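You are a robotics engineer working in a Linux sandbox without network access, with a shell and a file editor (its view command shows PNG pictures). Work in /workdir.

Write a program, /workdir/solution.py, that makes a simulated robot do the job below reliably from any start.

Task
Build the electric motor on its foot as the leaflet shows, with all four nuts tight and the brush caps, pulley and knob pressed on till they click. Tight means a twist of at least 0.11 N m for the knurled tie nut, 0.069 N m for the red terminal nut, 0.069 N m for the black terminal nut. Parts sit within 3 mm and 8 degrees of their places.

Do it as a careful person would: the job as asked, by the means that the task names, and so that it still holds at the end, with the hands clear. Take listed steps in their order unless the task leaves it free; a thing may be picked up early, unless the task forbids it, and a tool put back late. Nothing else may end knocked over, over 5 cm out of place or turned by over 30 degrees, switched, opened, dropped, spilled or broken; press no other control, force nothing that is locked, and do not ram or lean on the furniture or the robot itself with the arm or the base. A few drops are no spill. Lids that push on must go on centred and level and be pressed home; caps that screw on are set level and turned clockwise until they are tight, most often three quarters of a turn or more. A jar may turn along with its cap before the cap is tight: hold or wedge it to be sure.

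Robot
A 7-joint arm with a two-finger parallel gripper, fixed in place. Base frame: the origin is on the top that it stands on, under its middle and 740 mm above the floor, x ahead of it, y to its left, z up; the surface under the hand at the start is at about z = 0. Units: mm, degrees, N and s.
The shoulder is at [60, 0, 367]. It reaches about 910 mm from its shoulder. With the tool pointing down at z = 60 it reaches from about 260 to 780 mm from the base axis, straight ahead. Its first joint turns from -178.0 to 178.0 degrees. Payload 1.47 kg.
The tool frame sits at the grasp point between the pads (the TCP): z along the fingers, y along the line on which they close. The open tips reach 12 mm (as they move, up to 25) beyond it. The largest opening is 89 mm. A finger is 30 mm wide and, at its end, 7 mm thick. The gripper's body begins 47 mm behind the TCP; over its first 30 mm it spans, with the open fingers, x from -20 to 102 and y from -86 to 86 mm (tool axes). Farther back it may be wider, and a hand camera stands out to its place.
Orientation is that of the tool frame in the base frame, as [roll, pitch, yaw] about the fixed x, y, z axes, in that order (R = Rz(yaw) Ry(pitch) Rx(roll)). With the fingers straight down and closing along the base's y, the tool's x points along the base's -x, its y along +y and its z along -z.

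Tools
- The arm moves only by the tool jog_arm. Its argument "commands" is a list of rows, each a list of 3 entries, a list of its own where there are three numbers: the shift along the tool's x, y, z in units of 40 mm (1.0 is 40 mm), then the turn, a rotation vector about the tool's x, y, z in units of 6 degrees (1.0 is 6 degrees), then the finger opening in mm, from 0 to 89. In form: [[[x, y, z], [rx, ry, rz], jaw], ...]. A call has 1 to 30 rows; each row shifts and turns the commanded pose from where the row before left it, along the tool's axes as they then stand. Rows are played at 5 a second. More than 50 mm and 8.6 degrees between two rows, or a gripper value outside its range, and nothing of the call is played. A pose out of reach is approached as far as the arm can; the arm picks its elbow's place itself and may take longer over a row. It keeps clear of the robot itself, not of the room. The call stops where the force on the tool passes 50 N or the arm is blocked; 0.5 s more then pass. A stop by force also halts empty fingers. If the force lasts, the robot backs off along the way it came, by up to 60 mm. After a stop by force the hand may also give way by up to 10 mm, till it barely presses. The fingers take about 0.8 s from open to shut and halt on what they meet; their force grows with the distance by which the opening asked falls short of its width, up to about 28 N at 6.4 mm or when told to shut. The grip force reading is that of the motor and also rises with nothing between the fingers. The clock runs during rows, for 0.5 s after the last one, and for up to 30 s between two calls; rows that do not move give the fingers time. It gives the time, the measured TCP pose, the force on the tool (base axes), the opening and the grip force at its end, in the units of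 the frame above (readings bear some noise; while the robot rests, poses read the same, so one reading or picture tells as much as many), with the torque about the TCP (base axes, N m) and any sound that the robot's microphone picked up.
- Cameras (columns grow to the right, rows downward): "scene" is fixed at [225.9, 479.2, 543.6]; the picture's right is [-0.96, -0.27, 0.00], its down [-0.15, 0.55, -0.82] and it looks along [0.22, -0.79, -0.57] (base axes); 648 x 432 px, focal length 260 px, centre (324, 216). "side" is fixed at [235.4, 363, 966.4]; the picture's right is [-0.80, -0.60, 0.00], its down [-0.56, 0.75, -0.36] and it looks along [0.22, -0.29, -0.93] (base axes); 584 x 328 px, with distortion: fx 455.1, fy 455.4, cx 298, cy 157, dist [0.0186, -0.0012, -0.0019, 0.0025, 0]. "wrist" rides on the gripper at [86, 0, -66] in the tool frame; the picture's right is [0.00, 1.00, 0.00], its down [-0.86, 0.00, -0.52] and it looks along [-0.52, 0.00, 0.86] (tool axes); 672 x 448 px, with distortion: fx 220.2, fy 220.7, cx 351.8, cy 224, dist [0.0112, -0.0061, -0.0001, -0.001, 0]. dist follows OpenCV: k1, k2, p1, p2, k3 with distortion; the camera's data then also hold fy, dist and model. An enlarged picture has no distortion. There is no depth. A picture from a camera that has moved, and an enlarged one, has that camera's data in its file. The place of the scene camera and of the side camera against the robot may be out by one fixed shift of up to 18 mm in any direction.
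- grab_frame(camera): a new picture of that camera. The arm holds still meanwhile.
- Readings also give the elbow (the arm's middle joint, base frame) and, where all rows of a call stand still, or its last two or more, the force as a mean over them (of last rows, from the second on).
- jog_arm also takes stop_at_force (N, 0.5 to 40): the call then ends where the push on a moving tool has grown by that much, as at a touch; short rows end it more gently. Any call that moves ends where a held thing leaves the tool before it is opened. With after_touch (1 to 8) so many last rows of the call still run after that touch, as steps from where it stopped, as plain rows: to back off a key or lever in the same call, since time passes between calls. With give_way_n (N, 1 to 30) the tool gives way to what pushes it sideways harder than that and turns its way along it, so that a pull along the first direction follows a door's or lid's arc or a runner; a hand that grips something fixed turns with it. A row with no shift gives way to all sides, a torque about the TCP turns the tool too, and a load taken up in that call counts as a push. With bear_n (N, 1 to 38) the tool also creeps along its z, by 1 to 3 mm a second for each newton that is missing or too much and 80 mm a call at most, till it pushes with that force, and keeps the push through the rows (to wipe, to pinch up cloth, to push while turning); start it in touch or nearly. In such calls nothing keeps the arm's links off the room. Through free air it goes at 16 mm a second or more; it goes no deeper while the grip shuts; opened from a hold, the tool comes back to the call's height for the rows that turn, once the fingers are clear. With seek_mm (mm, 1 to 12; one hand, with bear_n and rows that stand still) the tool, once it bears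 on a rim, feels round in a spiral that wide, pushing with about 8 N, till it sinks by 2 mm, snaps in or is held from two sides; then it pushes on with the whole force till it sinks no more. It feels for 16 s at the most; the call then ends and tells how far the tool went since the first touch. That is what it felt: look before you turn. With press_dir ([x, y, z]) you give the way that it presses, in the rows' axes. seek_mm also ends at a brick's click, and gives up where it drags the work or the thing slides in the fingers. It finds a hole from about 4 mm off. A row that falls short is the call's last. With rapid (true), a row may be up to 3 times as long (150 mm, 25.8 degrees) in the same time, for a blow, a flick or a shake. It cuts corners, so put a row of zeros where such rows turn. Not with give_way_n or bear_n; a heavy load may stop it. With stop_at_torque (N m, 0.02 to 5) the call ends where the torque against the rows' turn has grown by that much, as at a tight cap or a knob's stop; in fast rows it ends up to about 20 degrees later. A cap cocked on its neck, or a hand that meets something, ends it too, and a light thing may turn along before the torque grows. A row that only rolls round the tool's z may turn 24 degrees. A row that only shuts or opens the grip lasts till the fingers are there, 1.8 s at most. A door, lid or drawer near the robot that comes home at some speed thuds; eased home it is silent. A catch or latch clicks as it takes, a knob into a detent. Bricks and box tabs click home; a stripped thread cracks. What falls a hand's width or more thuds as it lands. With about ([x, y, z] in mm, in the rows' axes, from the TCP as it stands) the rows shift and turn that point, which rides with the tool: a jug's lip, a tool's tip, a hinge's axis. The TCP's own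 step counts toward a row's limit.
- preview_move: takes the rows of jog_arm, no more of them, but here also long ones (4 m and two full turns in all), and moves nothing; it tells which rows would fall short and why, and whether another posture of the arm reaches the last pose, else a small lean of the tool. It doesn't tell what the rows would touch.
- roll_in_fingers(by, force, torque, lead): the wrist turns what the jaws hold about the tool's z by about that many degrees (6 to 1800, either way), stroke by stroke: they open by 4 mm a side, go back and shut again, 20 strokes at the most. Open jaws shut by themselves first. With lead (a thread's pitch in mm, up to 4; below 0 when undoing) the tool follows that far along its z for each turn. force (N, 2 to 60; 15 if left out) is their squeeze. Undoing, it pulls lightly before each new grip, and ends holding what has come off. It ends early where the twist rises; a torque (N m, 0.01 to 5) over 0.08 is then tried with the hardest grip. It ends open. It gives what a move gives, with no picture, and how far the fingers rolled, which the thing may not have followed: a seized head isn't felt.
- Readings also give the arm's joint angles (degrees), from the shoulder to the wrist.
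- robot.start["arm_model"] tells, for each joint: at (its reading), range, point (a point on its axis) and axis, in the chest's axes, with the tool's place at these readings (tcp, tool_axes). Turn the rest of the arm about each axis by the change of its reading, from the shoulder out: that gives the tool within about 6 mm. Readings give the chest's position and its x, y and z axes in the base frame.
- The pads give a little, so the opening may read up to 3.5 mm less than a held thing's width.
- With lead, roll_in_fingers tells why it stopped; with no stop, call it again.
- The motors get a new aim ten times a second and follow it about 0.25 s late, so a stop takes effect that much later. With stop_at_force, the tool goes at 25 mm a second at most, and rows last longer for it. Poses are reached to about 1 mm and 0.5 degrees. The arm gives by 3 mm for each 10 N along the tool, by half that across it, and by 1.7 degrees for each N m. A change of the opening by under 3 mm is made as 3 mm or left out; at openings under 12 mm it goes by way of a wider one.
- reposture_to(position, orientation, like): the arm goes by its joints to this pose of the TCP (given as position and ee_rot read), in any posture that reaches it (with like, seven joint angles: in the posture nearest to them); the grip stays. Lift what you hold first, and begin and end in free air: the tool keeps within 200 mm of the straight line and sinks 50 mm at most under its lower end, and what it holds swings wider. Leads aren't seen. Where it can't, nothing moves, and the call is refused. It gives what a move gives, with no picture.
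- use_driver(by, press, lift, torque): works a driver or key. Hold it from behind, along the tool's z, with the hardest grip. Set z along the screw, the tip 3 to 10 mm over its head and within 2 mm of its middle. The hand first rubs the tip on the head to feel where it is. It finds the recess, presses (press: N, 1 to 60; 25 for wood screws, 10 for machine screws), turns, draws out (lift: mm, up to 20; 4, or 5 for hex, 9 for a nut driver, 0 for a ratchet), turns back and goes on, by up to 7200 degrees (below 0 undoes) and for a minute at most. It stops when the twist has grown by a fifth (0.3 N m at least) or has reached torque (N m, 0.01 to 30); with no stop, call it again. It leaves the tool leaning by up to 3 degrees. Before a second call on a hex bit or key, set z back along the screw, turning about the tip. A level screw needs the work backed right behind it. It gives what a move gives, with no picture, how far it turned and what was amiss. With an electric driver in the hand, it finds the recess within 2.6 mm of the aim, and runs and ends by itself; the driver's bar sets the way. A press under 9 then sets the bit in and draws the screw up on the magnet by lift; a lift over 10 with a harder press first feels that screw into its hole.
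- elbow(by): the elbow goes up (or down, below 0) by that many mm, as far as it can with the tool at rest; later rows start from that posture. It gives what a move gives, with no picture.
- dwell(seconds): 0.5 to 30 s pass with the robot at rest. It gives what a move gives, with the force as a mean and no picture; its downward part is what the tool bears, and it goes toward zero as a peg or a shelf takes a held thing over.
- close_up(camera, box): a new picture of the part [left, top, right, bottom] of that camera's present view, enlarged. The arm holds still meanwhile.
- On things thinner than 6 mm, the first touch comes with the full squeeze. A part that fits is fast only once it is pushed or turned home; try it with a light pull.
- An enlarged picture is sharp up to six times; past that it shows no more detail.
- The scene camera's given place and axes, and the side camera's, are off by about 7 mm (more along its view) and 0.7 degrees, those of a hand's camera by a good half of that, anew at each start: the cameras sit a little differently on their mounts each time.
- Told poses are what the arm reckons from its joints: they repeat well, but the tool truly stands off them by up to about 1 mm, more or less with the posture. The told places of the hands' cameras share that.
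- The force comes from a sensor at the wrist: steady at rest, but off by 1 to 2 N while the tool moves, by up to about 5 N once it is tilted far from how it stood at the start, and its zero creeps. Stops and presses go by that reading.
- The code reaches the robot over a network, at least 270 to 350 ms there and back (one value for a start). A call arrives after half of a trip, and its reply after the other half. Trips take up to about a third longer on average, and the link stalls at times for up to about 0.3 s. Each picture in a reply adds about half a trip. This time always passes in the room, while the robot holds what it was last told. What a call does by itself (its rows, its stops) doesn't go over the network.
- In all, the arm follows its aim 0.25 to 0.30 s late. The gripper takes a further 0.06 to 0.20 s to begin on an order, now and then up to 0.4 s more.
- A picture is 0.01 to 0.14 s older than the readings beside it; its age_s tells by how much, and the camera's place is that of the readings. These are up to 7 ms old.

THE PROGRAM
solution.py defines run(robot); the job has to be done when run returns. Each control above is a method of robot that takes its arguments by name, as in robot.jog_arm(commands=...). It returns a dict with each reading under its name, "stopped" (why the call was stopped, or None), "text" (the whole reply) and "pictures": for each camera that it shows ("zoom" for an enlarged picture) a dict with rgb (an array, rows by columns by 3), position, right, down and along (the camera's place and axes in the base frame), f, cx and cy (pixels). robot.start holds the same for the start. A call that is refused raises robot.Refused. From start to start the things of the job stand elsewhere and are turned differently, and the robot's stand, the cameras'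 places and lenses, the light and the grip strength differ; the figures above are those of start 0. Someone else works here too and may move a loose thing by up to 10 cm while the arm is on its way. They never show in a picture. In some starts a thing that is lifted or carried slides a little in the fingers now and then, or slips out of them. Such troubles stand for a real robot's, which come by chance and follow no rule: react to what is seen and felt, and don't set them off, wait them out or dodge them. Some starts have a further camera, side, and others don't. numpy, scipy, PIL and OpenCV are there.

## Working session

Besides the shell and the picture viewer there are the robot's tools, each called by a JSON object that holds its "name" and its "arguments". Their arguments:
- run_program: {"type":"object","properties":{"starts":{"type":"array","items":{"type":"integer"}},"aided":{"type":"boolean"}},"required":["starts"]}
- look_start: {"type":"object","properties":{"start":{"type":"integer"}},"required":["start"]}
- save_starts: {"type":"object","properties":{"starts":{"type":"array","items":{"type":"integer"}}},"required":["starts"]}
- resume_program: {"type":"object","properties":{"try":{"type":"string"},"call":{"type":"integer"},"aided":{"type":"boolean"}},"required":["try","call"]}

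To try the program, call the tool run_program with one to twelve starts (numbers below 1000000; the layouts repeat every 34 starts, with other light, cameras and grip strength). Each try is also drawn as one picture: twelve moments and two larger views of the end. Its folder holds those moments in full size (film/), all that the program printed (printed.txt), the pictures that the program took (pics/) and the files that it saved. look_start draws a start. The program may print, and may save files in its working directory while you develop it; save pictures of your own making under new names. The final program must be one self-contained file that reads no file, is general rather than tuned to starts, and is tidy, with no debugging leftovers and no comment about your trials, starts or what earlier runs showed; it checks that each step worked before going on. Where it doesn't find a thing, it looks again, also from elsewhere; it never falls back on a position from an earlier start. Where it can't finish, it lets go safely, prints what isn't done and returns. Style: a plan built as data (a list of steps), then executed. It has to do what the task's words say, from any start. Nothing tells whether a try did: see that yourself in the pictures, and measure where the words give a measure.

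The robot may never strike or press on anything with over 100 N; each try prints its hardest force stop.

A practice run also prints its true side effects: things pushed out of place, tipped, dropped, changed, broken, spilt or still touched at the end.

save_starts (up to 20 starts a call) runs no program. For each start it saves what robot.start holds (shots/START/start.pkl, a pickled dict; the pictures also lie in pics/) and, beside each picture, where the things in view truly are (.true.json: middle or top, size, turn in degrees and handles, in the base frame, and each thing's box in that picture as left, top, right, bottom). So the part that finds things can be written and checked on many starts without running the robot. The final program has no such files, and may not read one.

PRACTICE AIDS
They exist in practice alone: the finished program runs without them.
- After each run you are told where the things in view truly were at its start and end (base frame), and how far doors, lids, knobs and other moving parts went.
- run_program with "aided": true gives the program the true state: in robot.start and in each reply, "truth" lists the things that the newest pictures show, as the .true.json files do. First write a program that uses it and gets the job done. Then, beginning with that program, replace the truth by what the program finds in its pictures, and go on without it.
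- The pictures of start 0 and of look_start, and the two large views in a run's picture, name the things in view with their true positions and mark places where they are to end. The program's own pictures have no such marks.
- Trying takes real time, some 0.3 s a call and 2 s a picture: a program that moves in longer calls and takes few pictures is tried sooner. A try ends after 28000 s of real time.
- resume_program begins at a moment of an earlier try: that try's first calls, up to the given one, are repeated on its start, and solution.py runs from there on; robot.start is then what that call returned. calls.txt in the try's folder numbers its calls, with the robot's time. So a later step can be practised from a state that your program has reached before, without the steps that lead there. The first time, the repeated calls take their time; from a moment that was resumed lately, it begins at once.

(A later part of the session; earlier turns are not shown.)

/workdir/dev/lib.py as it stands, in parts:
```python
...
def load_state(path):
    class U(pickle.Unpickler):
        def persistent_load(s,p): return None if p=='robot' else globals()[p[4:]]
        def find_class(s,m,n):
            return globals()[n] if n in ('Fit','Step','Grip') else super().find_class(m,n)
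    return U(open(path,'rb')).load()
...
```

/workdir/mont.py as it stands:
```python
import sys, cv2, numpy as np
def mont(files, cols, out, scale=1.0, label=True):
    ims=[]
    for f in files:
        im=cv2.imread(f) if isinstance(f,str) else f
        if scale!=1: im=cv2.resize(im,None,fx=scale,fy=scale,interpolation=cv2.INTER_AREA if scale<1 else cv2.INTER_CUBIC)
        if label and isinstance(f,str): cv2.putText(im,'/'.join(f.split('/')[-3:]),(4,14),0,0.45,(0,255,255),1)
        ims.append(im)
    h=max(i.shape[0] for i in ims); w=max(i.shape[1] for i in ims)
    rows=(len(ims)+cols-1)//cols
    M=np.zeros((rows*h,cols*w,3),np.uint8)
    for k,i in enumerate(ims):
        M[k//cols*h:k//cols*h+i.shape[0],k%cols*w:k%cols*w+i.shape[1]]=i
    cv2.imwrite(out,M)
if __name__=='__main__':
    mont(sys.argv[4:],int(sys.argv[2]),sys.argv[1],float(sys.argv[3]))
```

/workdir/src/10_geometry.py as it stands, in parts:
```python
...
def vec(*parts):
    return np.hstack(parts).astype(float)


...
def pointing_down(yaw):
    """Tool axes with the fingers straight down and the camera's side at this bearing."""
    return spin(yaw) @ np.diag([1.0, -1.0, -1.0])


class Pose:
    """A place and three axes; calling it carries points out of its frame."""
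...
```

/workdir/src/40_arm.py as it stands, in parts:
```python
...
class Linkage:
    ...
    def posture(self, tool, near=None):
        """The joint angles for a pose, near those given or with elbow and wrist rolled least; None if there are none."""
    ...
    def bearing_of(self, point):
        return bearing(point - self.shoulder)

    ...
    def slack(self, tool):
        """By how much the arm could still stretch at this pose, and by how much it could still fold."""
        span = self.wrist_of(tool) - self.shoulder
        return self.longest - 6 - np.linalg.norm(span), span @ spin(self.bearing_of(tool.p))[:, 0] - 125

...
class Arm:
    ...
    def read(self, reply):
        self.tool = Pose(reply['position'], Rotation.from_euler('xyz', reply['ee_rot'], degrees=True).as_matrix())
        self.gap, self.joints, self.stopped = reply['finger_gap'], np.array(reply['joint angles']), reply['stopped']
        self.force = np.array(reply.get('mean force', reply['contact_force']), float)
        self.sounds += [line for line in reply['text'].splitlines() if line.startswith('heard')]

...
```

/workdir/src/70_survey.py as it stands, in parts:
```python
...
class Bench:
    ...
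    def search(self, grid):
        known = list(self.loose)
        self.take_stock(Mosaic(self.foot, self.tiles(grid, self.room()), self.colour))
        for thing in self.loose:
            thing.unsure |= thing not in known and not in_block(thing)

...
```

{"name": "run_program", "arguments": {"starts": [68,69,70,71,72,73,74,75]}}

```text
start 68: the program ran to its end; ended at 2304 s after 923 calls; force stops 0; side effects: none; picture: runs/031_start68/film.png
truly, at the start (base frame, mm): steel spacer middle [511.0, 187.0, 6.0], turned -116.0 degrees; brass spacer middle [315.0, 92.0, 8.0], turned 31.0 degrees; steel spacer middle [393.0, 292.0, 6.0], turned 119.0 degrees; brass spacer middle [784.0, 182.0, 8.0], turned 110.0 degrees; field core middle [627.0, 214.0, 9.0], turned -136.0 degrees; field coil middle [453.0, 221.0, 22.0], turned -155.0 degrees; motor armature middle [602.0, 372.0, 43.0], turned 165.0 degrees; brush plate middle [425.0, -96.0, 15.0], turned -143.0 degrees; copper switch wheel middle [635.0, 82.0, 6.0], turned 75.0 degrees; knurled tie nut middle [515.0, -57.0, 5.0], turned -95.0 degrees; knurled tie nut middle [343.0, -189.0, 5.0], turned -62.0 degrees; brush cap middle [370.0, -12.0, 8.0], turned 119.0 degrees; brush cap middle [151.0, -48.0, 8.0], turned -77.0 degrees; teal motor pulley middle [356.0, 206.0, 7.0], turned 145.0 degrees; cream switch knob middle [388.0, 243.0, 7.0], turned 17.0 degrees; red terminal nut middle [336.0, 53.0, 6.0], turned 26.0 degrees
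truly, at the end (base frame, mm): steel spacer middle [522.0, 102.0, 20.0], turned -153.0 degrees; brass spacer middle [522.0, 103.0, 52.0], turned 21.0 degrees; steel spacer middle [463.0, 43.0, 20.0], turned 79.0 degrees; brass spacer middle [463.0, 43.0, 52.0], turned 145.0 degrees; field core middle [502.0, 64.0, 35.0], turned -135.0 degrees; field coil middle [522.0, 44.0, 36.0], turned 45.0 degrees; motor armature middle [493.0, 73.0, 59.0], turned 134.0 degrees; brush plate middle [492.0, 73.0, 65.0], turned 45.0 degrees; copper switch wheel middle [423.0, 76.0, 23.0], turned 85.0 degrees; knurled tie nut middle [523.0, 102.0, 68.0], turned -97.0 degrees; knurled tie nut middle [463.0, 43.0, 68.0], turned -86.0 degrees; brush cap middle [502.0, 64.0, 75.0], turned 79.0 degrees; brush cap middle [483.0, 82.0, 74.0], turned -118.0 degrees; teal motor pulley middle [493.0, 73.0, 99.0], turned 115.0 degrees; cream switch knob middle [422.0, 76.0, 36.0], turned -9.0 degrees; red terminal nut middle [497.0, 151.0, 25.0], turned -39.0 degrees
The switch knob: it is not where it was.
The motor is built.

start 69: the program ran to its end; ended at 1308 s after 550 calls; force stops 0; side effects: none; picture: runs/031_start69/film.png
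truly, at the start (base frame, mm): steel spacer middle [585.0, -324.0, 6.0], turned -114.0 degrees; brass spacer middle [384.0, -284.0, 8.0], turned 133.0 degrees; steel spacer middle [171.0, -52.0, 6.0], turned -8.0 degrees; brass spacer middle [317.0, -285.0, 8.0], turned 41.0 degrees; field core middle [11.0, -242.0, 9.0], turned -54.0 degrees; field coil middle [232.0, -297.0, 22.0], turned -62.0 degrees; motor armature middle [308.0, -223.0, 43.0], turned -175.0 degrees; brush plate middle [625.0, -123.0, 15.0], turned 2.0 degrees; carbon brush middle [236.0, -107.0, 16.0], turned 22.0 degrees; copper switch wheel middle [460.0, -58.0, 6.0], turned -58.0 degrees; knurled tie nut middle [397.0, -63.0, 5.0], turned 41.0 degrees; knurled tie nut middle [622.0, -288.0, 5.0], turned -18.0 degrees; brush cap middle [709.0, -229.0, 8.0], turned 166.0 degrees; brush cap middle [723.0, -102.0, 8.0], turned 39.0 degrees; teal motor pulley middle [640.0, -6.0, 7.0], turned 95.0 degrees; cream switch knob middle [431.0, -266.0, 7.0], turned 37.0 degrees
truly, at the end (base frame, mm): steel spacer middle [408.0, -153.0, 20.0], turned -104.0 degrees; brass spacer middle [408.0, -153.0, 52.0], turned 153.0 degrees; steel spacer middle [492.0, -153.0, 20.0], turned 39.0 degrees; brass spacer middle [492.0, -154.0, 52.0], turned 71.0 degrees; field core middle [450.0, -140.0, 35.0], turned 0.0 degrees; field coil middle [450.0, -112.0, 36.0], turned 179.0 degrees; motor armature middle [450.0, -153.0, 59.0], turned -155.0 degrees; brush plate middle [450.0, -153.0, 65.0], turned 0.0 degrees; copper switch wheel middle [460.0, -58.0, 6.0], turned -58.0 degrees; knurled tie nut middle [408.0, -153.0, 68.0], turned 97.0 degrees; knurled tie nut middle [492.0, -153.0, 68.0], turned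 -46.0 degrees; brush cap middle [709.0, -229.0, 8.0], turned 166.0 degrees; brush cap middle [723.0, -102.0, 8.0], turned 39.0 degrees; teal motor pulley middle [640.0, -6.0, 7.0], turned 95.0 degrees; cream switch knob middle [431.0, -266.0, 7.0], turned 37.0 degrees; red terminal nut middle [641.0, -196.0, 6.0], turned -100.0 degrees
The steel spacer: the arm was held up on its way.
The tie nut: the arm was held up on its way.
The carbon brush: the arm finds no way.
The carbon brush: the way is blocked.
The carbon brush: the way is blocked.
The carbon brush: the way is blocked.
The carbon brush: the way is blocked.
The carbon brush: the way is blocked.
The carbon brush: the way is blocked.
The carbon brush: the way is blocked.
Stopped, as the carbon brush could not be fitted. Not done: carbon brush, carbon brush, brush cap, brush cap, pulley, black nut, red nut, switch wheel, switch knob.

start 70: the program ran to its end; ended at 2236 s after 906 calls; force stops 0; side effects: none; picture: runs/031_start70/film.png
truly, at the start (base frame, mm): steel spacer middle [447.0, -184.0, 6.0], turned 116.0 degrees; brass spacer middle [481.0, -41.0, 8.0], turned 37.0 degrees; steel spacer middle [405.0, 184.0, 6.0], turned -145.0 degrees; brass spacer middle [611.0, -248.0, 8.0], turned -89.0 degrees; field core middle [584.0, 10.0, 9.0], turned 42.0 degrees; field coil middle [390.0, -144.0, 22.0], turned 152.0 degrees; motor armature middle [378.0, 21.0, 43.0], turned -22.0 degrees; brush plate middle [746.0, -277.0, 15.0], turned -31.0 degrees; carbon brush middle [495.0, 117.0, 16.0], turned -47.0 degrees; carbon brush middle [521.0, 89.0, 16.0], turned -47.0 degrees; copper switch wheel middle [633.0, -94.0, 6.0], turned -168.0 degrees; knurled tie nut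 middle [706.0, -355.0, 5.0], turned 130.0 degrees; knurled tie nut middle [431.0, -397.0, 5.0], turned 66.0 degrees; brush cap middle [705.0, -195.0, 8.0], turned 116.0 degrees; brush cap middle [800.0, -171.0, 8.0], turned 125.0 degrees; teal motor pulley middle [599.0, -423.0, 7.0], turned 77.0 degrees
truly, at the end (base frame, mm): steel spacer middle [534.0, -114.0, 20.0], turned 126.0 degrees; brass spacer middle [593.0, -174.0, 52.0], turned 47.0 degrees; steel spacer middle [594.0, -173.0, 20.0], turned -115.0 degrees; brass spacer middle [534.0, -114.0, 52.0], turned -78.0 degrees; field core middle [572.0, -134.0, 35.0], turned -45.0 degrees; field coil middle [593.0, -115.0, 36.0], turned 135.0 degrees; motor armature middle [563.0, -144.0, 59.0], turned -42.0 degrees; brush plate middle [564.0, -144.0, 65.0], turned -45.0 degrees; copper switch wheel middle [561.0, -214.0, 23.0], turned 72.0 degrees; knurled tie nut middle [534.0, -114.0, 68.0], turned 107.0 degrees; knurled tie nut middle [593.0, -173.0, 68.0], turned 79.0 degrees; brush cap middle [573.0, -135.0, 74.0], turned 174.0 degrees; brush cap middle [554.0, -153.0, 74.0], turned -173.0 degrees; teal motor pulley middle [563.0, -144.0, 99.0], turned 93.0 degrees; cream switch knob middle [561.0, -214.0, 36.0], turned -66.0 degrees; red terminal nut middle [486.0, -139.0, 25.0], turned -118.0 degrees
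The steel spacer: the arm was held up on its way.
The motor is built.

start 71: the program ran to its end; ended at 2234 s after 880 calls; force stops 0; side effects: none; picture: runs/031_start71/film.png
truly, at the start (base frame, mm): steel spacer middle [234.0, 556.0, 6.0], turned 174.0 degrees; brass spacer middle [456.0, 718.0, 8.0], turned -60.0 degrees; steel spacer middle [173.0, 392.0, 6.0], turned -1.0 degrees; brass spacer middle [408.0, 629.0, 8.0], turned 174.0 degrees; field core middle [90.0, 592.0, 9.0], turned -177.0 degrees; field coil middle [69.0, 431.0, 22.0], turned -177.0 degrees; motor armature middle [391.0, 423.0, 43.0], turned -105.0 degrees; brush plate middle [358.0, 212.0, 15.0], turned -87.0 degrees; copper switch wheel middle [378.0, 341.0, 6.0], turned -105.0 degrees; knurled tie nut middle [266.0, 256.0, 5.0], turned -166.0 degrees; knurled tie nut middle [255.0, 304.0, 5.0], turned -179.0 degrees; brush cap middle [359.0, 127.0, 8.0], turned -98.0 degrees; brush cap middle [406.0, 481.0, 8.0], turned -115.0 degrees; teal motor pulley middle [275.0, 548.0, 7.0], turned 8.0 degrees; cream switch knob middle [191.0, 471.0, 7.0], turned 125.0 degrees; red terminal nut middle [424.0, 285.0, 6.0], turned -81.0 degrees
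truly, at the end (base frame, mm): steel spacer middle [297.0, 358.0, 20.0], turned -116.0 degrees; brass spacer middle [297.0, 358.0, 52.0], turned -61.0 degrees; steel spacer middle [297.0, 443.0, 20.0], turned -11.0 degrees; brass spacer middle [297.0, 442.0, 52.0], turned 174.0 degrees; field core middle [310.0, 400.0, 35.0], turned -90.0 degrees; field coil middle [338.0, 400.0, 36.0], turned 90.0 degrees; motor armature middle [297.0, 400.0, 59.0], turned -95.0 degrees; brush plate middle [297.0, 400.0, 65.0], turned -90.0 degrees; copper switch wheel middle [245.0, 352.0, 23.0], turned -75.0 degrees; knurled tie nut middle [297.0, 358.0, 68.0], turned -166.0 degrees; knurled tie nut middle [297.0, 442.0, 68.0], turned 139.0 degrees; brush cap middle [284.0, 400.0, 74.0], turned -128.0 degrees; brush cap middle [310.0, 400.0, 74.0], turned 146.0 degrees; teal motor pulley middle [297.0, 400.0, 99.0], turned -3.0 degrees; cream switch knob middle [245.0, 352.0, 36.0], turned 166.0 degrees; red terminal nut middle [245.0, 458.0, 25.0], turned -130.0 degrees
The motor is built.

start 72: the program ran to its end; ended at 2326 s after 957 calls; force stops 0; side effects: none; picture: runs/031_start72/film.png
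truly, at the start (base frame, mm): steel spacer middle [162.0, 406.0, 6.0], turned 140.0 degrees; brass spacer middle [323.0, 353.0, 8.0], turned 164.0 degrees; steel spacer middle [370.0, 207.0, 6.0], turned 121.0 degrees; brass spacer middle [237.0, 238.0, 8.0], turned 82.0 degrees; field core middle [8.0, 373.0, 9.0], turned 57.0 degrees; field coil middle [257.0, 86.0, 22.0], turned -93.0 degrees; motor armature middle [214.0, 186.0, 43.0], turned 28.0 degrees; brush plate middle [619.0, 273.0, 15.0], turned 24.0 degrees; copper switch wheel middle [607.0, 118.0, 6.0], turned -115.0 degrees; knurled tie nut middle [374.0, 393.0, 5.0], turned 25.0 degrees; knurled tie nut middle [588.0, 195.0, 5.0], turned -73.0 degrees; brush cap middle [398.0, 55.0, 8.0], turned 124.0 degrees; brush cap middle [690.0, 145.0, 8.0], turned -14.0 degrees; teal motor pulley middle [722.0, 381.0, 7.0], turned 179.0 degrees; cream switch knob middle [545.0, 175.0, 7.0], turned 111.0 degrees; red terminal nut middle [417.0, 186.0, 6.0], turned -123.0 degrees
truly, at the end (base frame, mm): steel spacer middle [492.0, 297.0, 20.0], turned 129.0 degrees; brass spacer middle [408.0, 297.0, 52.0], turned 154.0 degrees; steel spacer middle [408.0, 297.0, 20.0], turned 91.0 degrees; brass spacer middle [492.0, 297.0, 52.0], turned 62.0 degrees; field core middle [450.0, 310.0, 35.0], turned 0.0 degrees; field coil middle [450.0, 338.0, 36.0], turned 1.0 degrees; motor armature middle [450.0, 297.0, 59.0], turned 18.0 degrees; brush plate middle [450.0, 297.0, 65.0], turned 0.0 degrees; copper switch wheel middle [498.0, 245.0, 23.0], turned -155.0 degrees; knurled tie nut middle [408.0, 297.0, 68.0], turned -77.0 degrees; knurled tie nut middle [492.0, 297.0, 68.0], turned -77.0 degrees;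 brush cap middle [451.0, 310.0, 75.0], turned -175.0 degrees; brush cap middle [450.0, 284.0, 74.0], turned 61.0 degrees; teal motor pulley middle [450.0, 297.0, 99.0], turned -172.0 degrees; cream switch knob middle [498.0, 245.0, 36.0], turned 111.0 degrees; red terminal nut middle [392.0, 245.0, 25.0], turned -178.0 degrees
The field coil: the arm was held up on its way.
The tie nut: the arm was held up on its way.
The motor is built.

start 73: the program ran to its end; ended at 2317 s after 930 calls; force stops 0; side effects: none; picture: runs/031_start73/film.png
truly, at the start (base frame, mm): steel spacer middle [630.0, 84.0, 6.0], turned 174.0 degrees; brass spacer middle [402.0, 153.0, 8.0], turned 82.0 degrees; steel spacer middle [565.0, 380.0, 6.0], turned -178.0 degrees; brass spacer middle [629.0, 274.0, 8.0], turned 56.0 degrees; field core middle [536.0, 224.0, 9.0], turned -132.0 degrees; field coil middle [406.0, 273.0, 22.0], turned -6.0 degrees; motor armature middle [653.0, 318.0, 43.0], turned -123.0 degrees; brush plate middle [367.0, -82.0, 15.0], turned -128.0 degrees; carbon brush middle [734.0, 172.0, 16.0], turned -137.0 degrees; carbon brush middle [706.0, 146.0, 16.0], turned -137.0 degrees; copper switch wheel middle [469.0, -123.0, 6.0], turned 9.0 degrees; knurled tie nut middle [277.0, -54.0, 5.0], turned 171.0 degrees; knurled tie nut middle [282.0, -129.0, 5.0], turned -90.0 degrees; brush cap middle [377.0, 58.0, 8.0], turned 166.0 degrees; brush cap middle [166.0, -8.0, 8.0], turned 4.0 degrees; teal motor pulley middle [361.0, 179.0, 7.0], turned -128.0 degrees
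truly, at the end (base frame, mm): steel spacer middle [523.0, 102.0, 20.0], turned -176.0 degrees; brass spacer middle [523.0, 103.0, 52.0], turned 52.0 degrees; steel spacer middle [463.0, 43.0, 20.0], turned 151.0 degrees; brass spacer middle [463.0, 43.0, 52.0], turned 16.0 degrees; field core middle [502.0, 64.0, 35.0], turned -135.0 degrees; field coil middle [522.0, 44.0, 36.0], turned -135.0 degrees; motor armature middle [493.0, 73.0, 59.0], turned -143.0 degrees; brush plate middle [493.0, 73.0, 65.0], turned -135.0 degrees; copper switch wheel middle [423.0, 75.0, 23.0], turned 39.0 degrees; knurled tie nut middle [523.0, 102.0, 68.0], turned -166.0 degrees; knurled tie nut middle [463.0, 43.0, 68.0], turned -149.0 degrees; brush cap middle [502.0, 64.0, 74.0], turned 97.0 degrees; brush cap middle [484.0, 82.0, 75.0], turned -15.0 degrees; teal motor pulley middle [493.0, 73.0, 99.0], turned -159.0 degrees; cream switch knob middle [422.0, 76.0, 36.0], turned -45.0 degrees; red terminal nut middle [497.0, 151.0, 25.0], turned 74.0 degrees
The tie nut: the arm was held up on its way.
The motor is built.

start 74: the program ran to its end; ended at 2174 s after 892 calls; force stops 0; side effects: none; picture: runs/031_start74/film.png
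truly, at the start (base frame, mm): steel spacer middle [631.0, 281.0, 6.0], turned 136.0 degrees; brass spacer middle [407.0, 220.0, 8.0], turned -59.0 degrees; steel spacer middle [374.0, 145.0, 6.0], turned -21.0 degrees; brass spacer middle [104.0, 352.0, 8.0], turned -48.0 degrees; field core middle [306.0, 273.0, 9.0], turned -23.0 degrees; field coil middle [173.0, 248.0, 22.0], turned -18.0 degrees; motor armature middle [391.0, 314.0, 37.0], turned 156.0 degrees; brush plate middle [661.0, 376.0, 15.0], turned 8.0 degrees; copper switch wheel middle [478.0, 417.0, 6.0], turned -61.0 degrees; knurled tie nut middle [445.0, 152.0, 5.0], turned -137.0 degrees; knurled tie nut middle [709.0, 64.0, 5.0], turned -146.0 degrees; brush cap middle [697.0, 479.0, 8.0], turned 63.0 degrees; brush cap middle [719.0, 435.0, 8.0], turned 114.0 degrees; teal motor pulley middle [774.0, 242.0, 7.0], turned 43.0 degrees; cream switch knob middle [252.0, 358.0, 7.0], turned 166.0 degrees; red terminal nut middle [646.0, 214.0, 6.0], turned 156.0 degrees
truly, at the end (base frame, mm): steel spacer middle [458.0, 297.0, 20.0], turned 156.0 degrees; brass spacer middle [458.0, 297.0, 52.0], turned -49.0 degrees; steel spacer middle [542.0, 297.0, 20.0], turned -11.0 degrees; brass spacer middle [542.0, 297.0, 52.0], turned -98.0 degrees; field core middle [500.0, 310.0, 35.0], turned 0.0 degrees; field coil middle [500.0, 338.0, 36.0], turned 0.0 degrees; motor armature middle [500.0, 297.0, 59.0], turned -160.0 degrees; brush plate middle [500.0, 297.0, 65.0], turned -180.0 degrees; copper switch wheel middle [548.0, 245.0, 23.0], turned -131.0 degrees; knurled tie nut middle [458.0, 297.0, 68.0], turned -134.0 degrees; knurled tie nut middle [542.0, 297.0, 68.0], turned -142.0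 degrees; brush cap middle [500.0, 284.0, 74.0], turned 83.0 degrees; brush cap middle [500.0, 310.0, 74.0], turned 174.0 degrees; teal motor pulley middle [500.0, 297.0, 99.0], turned 53.0 degrees; cream switch knob middle [548.0, 245.0, 36.0], turned 156.0 degrees; red terminal nut middle [442.0, 245.0, 25.0], turned 166.0 degrees
The motor is built.

start 75: the program ran to its end; ended at 2154 s after 877 calls; force stops 0; side effects: none; picture: runs/031_start75/film.png
truly, at the start (base frame, mm): steel spacer middle [339.0, 88.0, 6.0], turned -139.0 degrees; brass spacer middle [271.0, 70.0, 8.0], turned -113.0 degrees; steel spacer middle [469.0, 404.0, 6.0], turned -139.0 degrees; brass spacer middle [273.0, -31.0, 8.0], turned 59.0 degrees; field core middle [256.0, 283.0, 9.0], turned -6.0 degrees; field coil middle [159.0, 374.0, 22.0], turned 70.0 degrees; motor armature middle [362.0, 40.0, 43.0], turned 21.0 degrees; brush plate middle [624.0, 223.0, 15.0], turned 28.0 degrees; carbon brush middle [219.0, 404.0, 16.0], turned -9.0 degrees; carbon brush middle [257.0, 398.0, 16.0], turned -9.0 degrees; copper switch wheel middle [600.0, 343.0, 6.0], turned -171.0 degrees; knurled tie nut middle [322.0, 198.0, 5.0], turned -56.0 degrees; knurled tie nut middle [309.0, 134.0, 5.0], turned 38.0 degrees; brush cap middle [467.0, 141.0, 8.0], turned -155.0 degrees; brush cap middle [720.0, 304.0, 8.0], turned -176.0 degrees; teal motor pulley middle [698.0, 410.0, 7.0], turned -175.0 degrees
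truly, at the end (base frame, mm): steel spacer middle [492.0, 247.0, 20.0], turned -69.0 degrees; brass spacer middle [408.0, 246.0, 52.0], turned -93.0 degrees; steel spacer middle [408.0, 247.0, 20.0], turned -39.0 degrees; brass spacer middle [492.0, 247.0, 52.0], turned 99.0 degrees; field core middle [450.0, 260.0, 35.0], turned 0.0 degrees; field coil middle [450.0, 288.0, 36.0], turned 0.0 degrees; motor armature middle [450.0, 247.0, 59.0], turned 41.0 degrees; brush plate middle [451.0, 247.0, 65.0], turned 0.0 degrees; copper switch wheel middle [498.0, 195.0, 23.0], turned 130.0 degrees; knurled tie nut middle [408.0, 247.0, 68.0], turned -68.0 degrees; knurled tie nut middle [492.0, 247.0, 68.0], turned 23.0 degrees; brush cap middle [451.0, 259.0, 75.0], turned -146.0 degrees; brush cap middle [451.0, 234.0, 74.0], turned -105.0 degrees; teal motor pulley middle [450.0, 247.0, 99.0], turned 165.0 degrees; cream switch knob middle [498.0, 195.0, 36.0], turned -132.0 degrees; red terminal nut middle [392.0, 195.0, 25.0], turned 148.0 degrees
The motor is built.
```

```bash
cd /workdir && for s in 68 69 70 71 72 73 74 75; do echo == $s; grep -E "TROUBLE|EXAMINE|SLIDE|grip none|PARK" runs/031_start$s/trace.txt | cut -c1-220; done; grep -n -A25 "STEP 10" runs/031_start69/trace.txt | cut -c1-200; grep -B3 -A3 -n "reposture" runs/031_start69/calls_full.txt | tail -30 | cut -c1-500
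```

```text
== 68
#481 t1195   EXAMINE carbon brush True o050 views 3 clarity 0.76 at [-0.11 12.55 56.7 ] lean 0.0 was [ 0.  13.  55.6] 0.0 paint 0.0
#862 t2193 TROUBLE it is not where it was in pick set_part carry_out [ -46. -195.   63.] 29.9 None
#892 t2244   EXAMINE switch knob True o087 views 3 clarity 0.58 at [-107.72 -197.18    0.  ] lean 0.0 was [-107.88 -197.49    0.  ] 0.0 paint 0.69
== 69
#121 t214 TROUBLE the arm was held up on its way in swing travel carry [-276.  100.  145.] 6.1 the held thing left the tool; the commanded pose is now the measured one
#151 t266   EXAMINE steel spacer True o009 views 3 clarity 0.73 at [-285.63  115.46    0.  ] lean 0.0 was [-285.94  116.07    0.  ] 0.0 paint 0.56
#401 t903 TROUBLE the arm was held up on its way in swing travel carry [ 91. -38. 125.] 10.7 the held thing left the tool; the commanded pose is now the measured one
#431 t952   EXAMINE tie nut True o048 views 3 clarity 0.78 at [ 89.83 -40.16   0.  ] lean 0.0 was [ 89.49 -40.53   0.  ] 0.0 paint 0.25
#528 t1273 TROUBLE the arm finds no way in swing swing swing [-181.   32.  211.] 19.7 None
#530 t1276 TROUBLE the way is blocked in plan_route travel pick [-181.   32.  230.] 19.7 None
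#532 t1281 TROUBLE the way is blocked in plan_route travel pick [-181.   31.  250.] 19.7 None
#534 t1284 TROUBLE the way is blocked in plan_route travel pick [-182.   31.  270.] 19.7 None
#536 t1288 TROUBLE the way is blocked in plan_route travel pick [-182.   32.  290.] 19.7 None
#538 t1292 TROUBLE the way is blocked in plan_route travel pick [-182.   32.  309.] 19.7 None
#540 t1296 TROUBLE the way is blocked in plan_route travel pick [-182.   31.  329.] 19.7 None
#542 t1300 TROUBLE the way is blocked in plan_route travel pick [-182.   31.  348.] 19.7 None
#544 t1304 TROUBLE the carbon brush could not be fitted in carry_out g run [-182.   31.  368.] 19.7 None
== 70
#126 t221 TROUBLE the arm was held up on its way in go travel carry [-344.  119.  121.] 6.0 stopped in row 4: the held thing left the tool; the commanded pose is now the measured one
#156 t269   EXAMINE steel spacer True o009 views 3 clarity 0.71 at [-365.56   63.03    0.  ] lean 0.0 was [-365.64   63.31    0.  ] 0.0 paint 0.89
== 71
#206 t411   EXAMINE brass spacer True o023 views 3 clarity 0.74 at [42.77 -0.19 43.98] lean 0.0 was [42. -0. 44.] 0.0 paint 0.57
== 72
#170 t314   gauge carry brass spacer o015 rise -4.5 clarity 0.86 SLIDE
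#208 t388 TROUBLE the arm was held up on its way in go travel carry [-186. -211.  145.] 51.1 stopped in row 4: the held thing left the tool; the commanded pose is now the measured one
#238 t436   EXAMINE field coil True o025 views 3 clarity 0.78 at [-190.81 -196.96    0.  ] lean 0.0 was [-190.79 -197.16    0.  ] 0.0 paint 0.88
#307 t569 TROUBLE the arm was held up on its way in go travel carry [-76.  96.  45.] 11.2 stopped in row 1: the held thing left the tool; the commanded pose is now the measured one
#337 t619   EXAMINE tie nut True o043 views 3 clarity 0.78 at [-75.57  96.36   0.  ] lean 0.0 was [-75.67  96.92   0.  ] 0.0 paint 0.44
== 73
#364 t843 TROUBLE the arm was held up on its way in swing travel carry [ 42.  -0. 122.] 11.5 the held thing left the tool; the commanded pose is now the measured one
#378 t867   EXAMINE tie nut False o043 views 3 clarity 0.13 at [41.62  0.52 68.  ] lean 0.22 was [41.62  0.52 68.  ] 0.22 paint 0.01
#406 t919   EXAMINE tie nut True o046 views 3 clarity 0.78 at [ 91.22 142.17   0.  ] lean 0.0 was [ 91.47 142.64   0.  ] 0.0 paint 0.5
#612 t1457   EXAMINE brush cap True o072 views 3 clarity 0.77 at [ -0.42 -13.47  67.67] lean 0.0 was [  0. -13.  66.] 0.0 paint 0.0
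== 74
#231 t418   EXAMINE armature True o027 views 3 clarity 0.67 at [-86.05  13.57   1.07] lean 32.61 was [-85.46  12.84   1.14] 35.0 paint 0.76
#563 t1314   EXAMINE brush cap True o066 views 3 clarity 0.79 at [  0.09 -12.83  67.01] lean 0.0 was [ -0.  -13.   67.2] 0.0 paint 0.0
== 75
92:#524 t1263 STEP 10 carbon brush sounds ['heard: thud']
93-#524 t1263   grip carbon brush at [-214.   46.    4.] tilt 0 lean 0 world 0 twist 3 margin 12 touch 10.25
94-#528 t1273 TROUBLE the arm finds no way in swing swing swing [-181.   32.  211.] 19.7 None
95-#530 t1276   grip carbon brush at [-214.   46.    4.] tilt 0 lean 0 world 0 twist 3 margin 12 touch 10.25
96-#530 t1276 TROUBLE the way is blocked in plan_route travel pick [-181.   32.  230.] 19.7 None
97-#532 t1281   grip carbon brush at [-214.   46.    4.] tilt 0 lean 0 world 0 twist 3 margin 12 touch 10.25
98-#532 t1281 TROUBLE the way is blocked in plan_route travel pick [-181.   31.  250.] 19.7 None
99-#534 t1284   grip carbon brush at [-214.   46.    4.] tilt 0 lean 0 world 0 twist 3 margin 12 touch 10.25
100-#534 t1284 TROUBLE the way is blocked in plan_route travel pick [-182.   31.  270.] 19.7 None
101-#536 t1288   grip carbon brush at [-214.   46.    4.] tilt 0 lean 0 world 0 twist 3 margin 12 touch 10.25
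102-#536 t1288 TROUBLE the way is blocked in plan_route travel pick [-182.   32.  290.] 19.7 None
103-#538 t1292   grip carbon brush at [-214.   46.    4.] tilt 0 lean 0 world 0 twist 3 margin 12 touch 10.25
104-#538 t1292 TROUBLE the way is blocked in plan_route travel pick [-182.   32.  309.] 19.7 None
105-#540 t1296   grip carbon brush at [-214.   46.    4.] tilt 0 lean 0 world 0 twist 3 margin 12 touch 10.25
106-#540 t1296 TROUBLE the way is blocked in plan_route travel pick [-182.   31.  329.] 19.7 None
107-#542 t1300   grip carbon brush at [-214.   46.    4.] tilt 0 lean 0 world 0 twist 3 margin 12 touch 10.25
108-#542 t1300 TROUBLE the way is blocked in plan_route travel pick [-182.   31.  348.] 19.7 None
109-#544 t1304 TROUBLE the carbon brush could not be fitted in carry_out g run [-182.   31.  368.] 19.7 None
786-#434 jog_arm {'commands': 4}
787-   time: 964.8 | position: [546.7, -192.9, 62.4] | ee_rot: [180.0, 0.0, -0.3] | contact_force: [0.0, 0.5, -0.1] | mean force: [0.17, 0.38, -0.36] | ft_torque: [-0.04, -0.02, -0.01] | finger_gap: 33.1 | gripper_force: 0.0 | joint angles: [-22.0, 36.1, 0.4, 115.2, -0.3, 28.6, -21.1] | elbow: [260.0, -80.0, 573.0] | joints allow a turn about the tool's z of: [230.0, -190.0]
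--
797-   time: 973.4 | position: [546.4, -193.8, 38.7] | ee_rot: [-179.9, 0.0, 0.0] | contact_force: [-0.2, 0.4, -0.4] | ft_torque: [-0.02, -0.05, -0.01] | finger_gap: 19.7 | gripper_force: 21.4 | joint angles: [-22.2, 39.6, 0.4, 114.3, -0.4, 26.1, -21.5] | elbow: [271.1, -85.0, 559.0] | joints allow a turn about the tool's z of: [240.0, -190.0]
798-#441 jog_arm {'commands': 4}
799-   time: 975.4 | position: [546.4, -193.4, 122.3] | ee_rot: [-179.9, -0.1, 0.0] | contact_force: [0.1, 0.4, -0.3] | ft_torque: [-0.02, 0.0, -0.01] | finger_gap: 19.7 | gripper_force: 20.9 | joint angles: [-22.1, 28.0, 0.5, 116.1, -0.2, 35.9, -21.5] | elbow: [231.0, -68.9, 601.1] | joints allow a turn about the tool's z of: [230.0, -190.0]
800:#442 reposture_to {'position': [497.87106589767893, -156.01341099389023, 121.89999999999986], 'orientation': [-179.9, 5.216109677600168e-13, -19.962822385932327], 'like': [-19.671068821136426, 19.845339191449384, 0.0609665256951761, 129.76330551388614, 0.16600361875154213, 30.381013476926416, 0.1854307181247712]}
801-   time: 976.9 | position: [498.6, -155.4, 121.8] | ee_rot: [-179.9, -0.2, -19.8] | contact_force: [0.1, 0.4, -0.2] | ft_torque: [-0.01, 0.0, -0.01] | finger_gap: 19.7 | gripper_force: 20.9 | joint angles: [-19.8, 19.8, 0.2, 129.9, 0.0, 30.2, 0.3] | elbow: [200.1, -50.1, 625.0]
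802-#443 jog_arm {'commands': 2}
803-   time: 978.2 | position: [497.2, -156.6, 121.5] | ee_rot: [-180.0, 0.4, -20.3] | contact_force: [0.0, 0.3, 0.0] | ft_torque: [-0.02, -0.03, -0.02] | finger_gap: 19.7 | gripper_force: 21.5 | joint angles: [-19.7, 20.0, 0.1, 129.5, 0.0, 30.9, 0.6] | elbow: [200.9, -50.0, 624.0] | joints allow a turn about the tool's z of: [220.0, -220.0]
--
819-#452 close_up {'camera': 'wrist', 'box': [293.45, 213.35, 408.46, 290.03]}
820-#453 jog_arm {'commands': 3}
821-   time: 994.9 | position: [498.5, -155.5, 148.2] | ee_rot: [-179.9, 0.0, -19.8] | contact_force: [-0.2, 0.4, 0.0] | mean force: [-0.19, 0.31, 0.07] | ft_torque: [-0.02, -0.05, 0.0] | finger_gap: 26.1 | gripper_force: 0.0 | joint angles: [-19.6, 16.1, 0.0, 129.5, 0.1, 34.4, 0.1] | elbow: [184.0, -44.0, 633.8] | joints allow a turn about the tool's z of: [220.0, -220.0]
822:#454 reposture_to {'position': [491.11351970725445, -153.51804578896108, 148.32307692307694], 'orientation': [180.0, 0.0, 70.41058623259133], 'like': [-19.579034259918558, 15.040946259164725, 0.0031990813106326536, 131.12815944361046, 0.007054642173816523, 33.8210180261052, -90.01322818146879]}
823-   time: 997.8 | position: [491.0, -153.1, 148.5] | ee_rot: [-180.0, -0.1, 70.5] | contact_force: [-0.4, 0.4, 0.0] | ft_torque: [-0.01, -0.08, -0.01] | finger_gap: 26.1 | gripper_force: 0.2 | joint angles: [-22.5, 15.0, 2.9, 131.2, -1.2, 33.9, -89.2] | elbow: [177.9, -45.9, 637.0]
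824-#455 jog_arm {'commands': 3}
825-   time: 999.3 | position: [491.1, -153.9, 114.8] | ee_rot: [-180.0, -0.1, 70.4] | contact_force: [-0.1, 0.3, -0.1] | ft_torque: [0.0, -0.03, 0.0] | finger_gap: 26.1 | gripper_force: 0.2 | joint angles: [-19.6, 19.9, -0.1, 131.3, 0.2, 28.8, -90.2] | elbow: [201.1, -50.0, 624.8] | joints allow a turn about the tool's z of: [310.0, -130.0]
--
962-#524 close_up {'camera': 'wrist', 'box': [290.15, 207.86, 411.57, 288.81]}
963-#525 jog_arm {'commands': 5}
964-   time: 1267.9 | position: [490.8, -153.6, 196.4] | ee_rot: [179.8, 0.2, 70.8] | contact_force: [-0.4, 0.8, -0.7] | ft_torque: [-0.08, -0.09, 0.0] | finger_gap: 19.7 | gripper_force: 0.1 | joint angles: [-25.2, 8.7, 5.7, 130.0, -1.6, 41.2, -89.2] | elbow: [149.0, -36.2, 649.0] | joints allow a turn about the tool's z of: [270.0, -90.0]
965:#526 reposture_to {'position': [357.27487465834037, -146.07785940068766, 228.02592397521994], 'orientation': [178.97911260773003, 1.0466537033344738, 21.269481472500885], 'like': [-28.17786475234807, -18.280866387370956, 2.849619585115532, 153.19909298764793, -0.7995512013224418, 45.0258532938896, -46.2069013889678]}
966-   time: 1270.1 | position: [357.3, -145.9, 227.6] | ee_rot: [178.9, 1.0, 21.3] | contact_force: [-0.9, 0.9, -0.8] | ft_torque: [-0.09, -0.15, 0.01] | finger_gap: 19.7 | gripper_force: 0.0 | joint angles: [-28.8, -18.4, 3.4, 153.3, -0.5, 44.9, -46.5] | elbow: [23.9, 23.0, 662.0]
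967:#527 reposture_to {'position': [295.4171272165649, -131.4390717877493, 220.02841028192483], 'orientation': [178.98573691942553, 0.38124021095642807, -3.530173071668679], 'like': [-29.97786475234807, -31.830866387370957, 1.6996195851155318, 164.84909298764794, -0.2495512013224418, 46.8758532938896, -24.856901388967795]}
968-   time: 1271.9 | position: [295.2, -131.5, 219.7] | ee_rot: [178.9, 0.3, -3.7] | contact_force: [-0.2, 0.7, -0.6] | ft_torque: [-0.04, -0.07, 0.01] | finger_gap: 19.7 | gripper_force: 0.1 | joint angles: [-29.9, -32.1, 1.6, 165.0, -0.4, 46.8, -24.6] | elbow: [-36.0, 56.9, 643.0]
969:#528 reposture_to {'position': [267.6520671719208, -121.70943034731604, 210.34866810690698], 'orientation': [179.33584288401823, 0.01991798761140132, -15.883293009487337], 'like': [-30.52786475234807, -38.680866387370955, 0.7996195851155319, 170.69909298764793, -0.1995512013224418, 47.825853293889594, -13.906901388967798]}
970-   time: 1273.5 | position: [267.7, -121.4, 210.8] | ee_rot: [179.4, 0.1, -16.0] | contact_force: [-0.6, 0.8, -0.8] | ft_torque: [-0.06, -0.11, 0.0] | finger_gap: 19.7 | gripper_force: 0.0 | joint angles: [-30.7, -38.8, 1.0, 170.6, 0.0, 48.1, -14.0] | elbow: [-62.0, 73.9, 628.0]
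971-#529 jog_arm {'commands': 2}
972-   time: 1275.0 | position: [267.8, -121.5, 210.8] | ee_rot: [179.4, 0.2, -15.9] | contact_force: [-0.5, 0.7, -0.8] | mean force: [-0.46, 0.63, -0.75] | ft_torque: [-0.06, -0.1, 0.0] | finger_gap: 19.7 | gripper_force: 0.0 | joint angles: [-30.7, -38.7, 1.0, 170.5, 0.0, 48.1, -14.0] | elbow: [-62.0, 73.0, 628.7] | joints allow a turn about the tool's z of: [240.0, -210.0]
```

```bash
cd /workdir && sed -n '524,535p' runs/031_start69/calls.txt | cut -c1-400; python3 - <<'E'
exec(open('/workdir/dev/lib.py').read())
d=load_state('runs/031_start69/state_10.pkl'); f=d['f']; L=f.linkage
print(L.limits, L.hand_length, L.wrist_offset, L.longest, L.shoulder)
b=f.bench
for t in b.loose:
    if t.kind=='carbon brush':
        print(t.pose.p)
        for z in (30,60,100,150,200,250,300):
            T=Pose(vec(t.pose.p[:2],z),pointing_down(L.bearing_of(t.pose.p)))
            print(z,L.slack(T),L.posture(T))
E
grep -h "joint angles" runs/0[23]*/calls_full.txt | python3 -c "
import sys,re
import numpy as np
R=[]
for l in sys.stdin:
    m=re.search(r'position: \[(.*?)\].*joint angles: \[(.*?)\]',l)
    if m: R.append([float(x) for x in (m[1]+','+m[2]).split(',')])
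R=np.array(R); np.set_printoptions(suppress=True,linewidth=200)
i=np.argsort(-R[:,6]); print(len(R)); print(R[i[:400:12]])"
```

```text
524 1263.5 s close_up
525 1267.9 s jog_arm
526 1270.1 s reposture_to
527 1271.9 s reposture_to
528 1273.5 s reposture_to
529 1275.0 s jog_arm
530 1276.6 s jog_arm
531 1279.1 s jog_arm
532 1281.0 s jog_arm
533 1283.3 s jog_arm
534 1284.9 s jog_arm
535 1287.3 s jog_arm
[[-175.  175.]
 [-116.  118.]
 [-175.  175.]
 [  -3.  181.]
 [-175.  175.]
 [ -95.  178.]
 [-175.  175.]] 246.76464999434396 76.04765022472165 648.8111669677459 [ 59.8   -0.02 367.1 ]
[ 235.69 -106.91    4.  ]
30 (np.float64(484.6969083935779), np.float64(4.76765122253866)) [-31.28  18.78   0.   176.3   -0.   -15.09  -0.01]
60 (np.float64(499.7028242196046), np.float64(4.76765122253866)) None
100 (np.float64(511.4598450723535), np.float64(4.76765122253866)) None
150 (np.float64(509.69604850593714), np.float64(4.76765122253866)) None
200 (np.float64(490.5413414521968), np.float64(4.76765122253866)) None
250 (np.float64(459.3648130602066), np.float64(4.76765122253866)) [-31.28 -55.69  -0.   171.41   0.    64.27  -0.01]
300 (np.float64(421.18303301042414), np.float64(4.76765122253866)) [-31.28 -58.05  -0.   164.05   0.    73.99  -0.01]
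[ 200.46 -121.17    4.  ]
30 (np.float64(500.789309463919), np.float64(-15.411074700985807)) None
60 (np.float64(517.710859180363), np.float64(-15.411074700985807)) None
100 (np.float64(531.3514926095035), np.float64(-15.411074700985807)) None
150 (np.float64(529.278246598895), np.float64(-15.411074700985807)) None
200 (np.float64(507.32615301079846), np.float64(-15.411074700985807)) None
250 (np.float64(473.0388075968853), np.float64(-15.411074700985807)) [-40.73 -63.3   -0.   174.04   0.    69.24  -0.02]
300 (np.float64(432.3613653385141), np.float64(-15.411074700985807)) [-40.73 -64.4   -0.   166.21   0.    78.18  -0.02]
17608
[[ 271.3   28.5  112.7    7.4  -18.1    0.4  180.3    0.4   17.8    2.4]
 [ 269.2   40.3   62.2   10.5    4.6    0.6  178.1    0.5   -2.7   -4.3]
 [ 272.1  -30.5   63.    -7.9    4.3   -0.3  177.7   -0.3   -1.8    2. ]
 [ 216.5  162.2   76.9   44.6   -0.6    1.2  176.8   -1.1    3.8   -3.2]
 [ 277.   -52.3   61.8  -14.9    5.5    2.1  176.1    2.7   -1.5   -0.4]
 [ 212.4   68.3   28.6   20.9   15.2    5.1  176.     9.2   -0.9   -3.3]
 [ 444.    37.3  206.5   12.9   13.3   -0.9  175.5    9.6  -62.6    2.1]
 [ 234.5   23.8   29.4    5.5   15.1    2.4  174.9    3.1    0.    -0.2]
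 [ 269.8   39.9   27.    10.5   19.8    0.4  174.7    0.5  -14.5   -4.4]
 [ 294.1    8.8   63.3    2.5    5.9   -1.1  174.3   -2.5   -0.2    4. ]
 [ 172.4   -9.    66.3   -4.3    2.7   -0.2  174.1    0.    31.4    0.5]
 [ 270.7   69.9   27.8   19.4   19.5   -1.4  173.5   -1.7  -13.    -0.4]
 [ 270.7   69.8   27.5   18.2   19.3   -0.8  173.2   -2.4  -12.2   -0.3]
 [ 185.1  -44.4   61.8  -19.5    4.    -0.1  173.     0.2   28.1   -0.8]
 [ 258.6  -26.9   63.8   -6.4    3.3   -1.1  172.7    1.5   14.5    0.9]
 [ 204.2   23.9   30.4    8.4   14.5    1.   172.3    5.1   13.4   -1.1]
 [ 262.3   42.6   64.3   10.2    3.7    1.3  171.9   -3.6   14.4    0.1]
 [ 445.5   36.2  171.6   12.    27.    -1.3  171.6    7.7  -72.3    3.9]
 [ 312.4    7.3   63.     2.4    7.6   -1.4  171.    -3.3    1.4   -0.7]
 [ 299.6   56.2   41.3   13.5   14.9   -0.5  170.3   -1.    -4.8   -1.1]
 [ 269.1   41.   256.9   11.   -54.1    0.2  169.7    0.1   64.1   -4. ]
 [ 314.3   91.1  123.2   18.9   -9.5    0.9  169.2    0.4   20.5   -5.7]
 [ 311.9    2.3   29.     0.6   19.4   -1.4  168.6   -4.2   -8.   -36.1]
 [ 314.3 -104.5  132.   -21.5  -11.1   -0.9  168.4   -0.6   22.8    3.2]
 [ 314.3   91.8   62.5   19.1    9.4   -0.2  167.8   -3.9    2.6   -1.7]
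 [   0.3 -248.5   24.9 -103.5   20.9    1.2  167.5    4.    -8.2  -52.7]
 [ 313.  -103.7   63.4  -22.     9.4   -0.1  167.2    0.8    3.4    2.3]
 [ 209.2  -53.5  151.4  -14.8  -16.7    0.5  166.7   -4.9   57.6   -5.7]
 [ 234.6   58.2  255.2   18.7  -49.5   -0.2  166.4   -0.2   73.    -1.6]
 [ 314.    92.3  199.    19.3  -27.9    0.9  166.2    0.4   41.9   -4.9]
 [ 452.1  -26.5  131.2   -1.9   40.2   -0.6  165.8    1.9  -79.9    1.2]
 [ 218.1   36.9  196.8   12.7  -28.4    0.6  165.3    0.2   68.   110.1]
 [ 332.7  -84.5   67.   -14.5    9.5   -1.9  165.1    3.1    5.5   -2.2]
 [ 332.6  -84.9   66.7  -13.8    9.6   -2.4  164.9    3.7    5.7   -2.7]]
```

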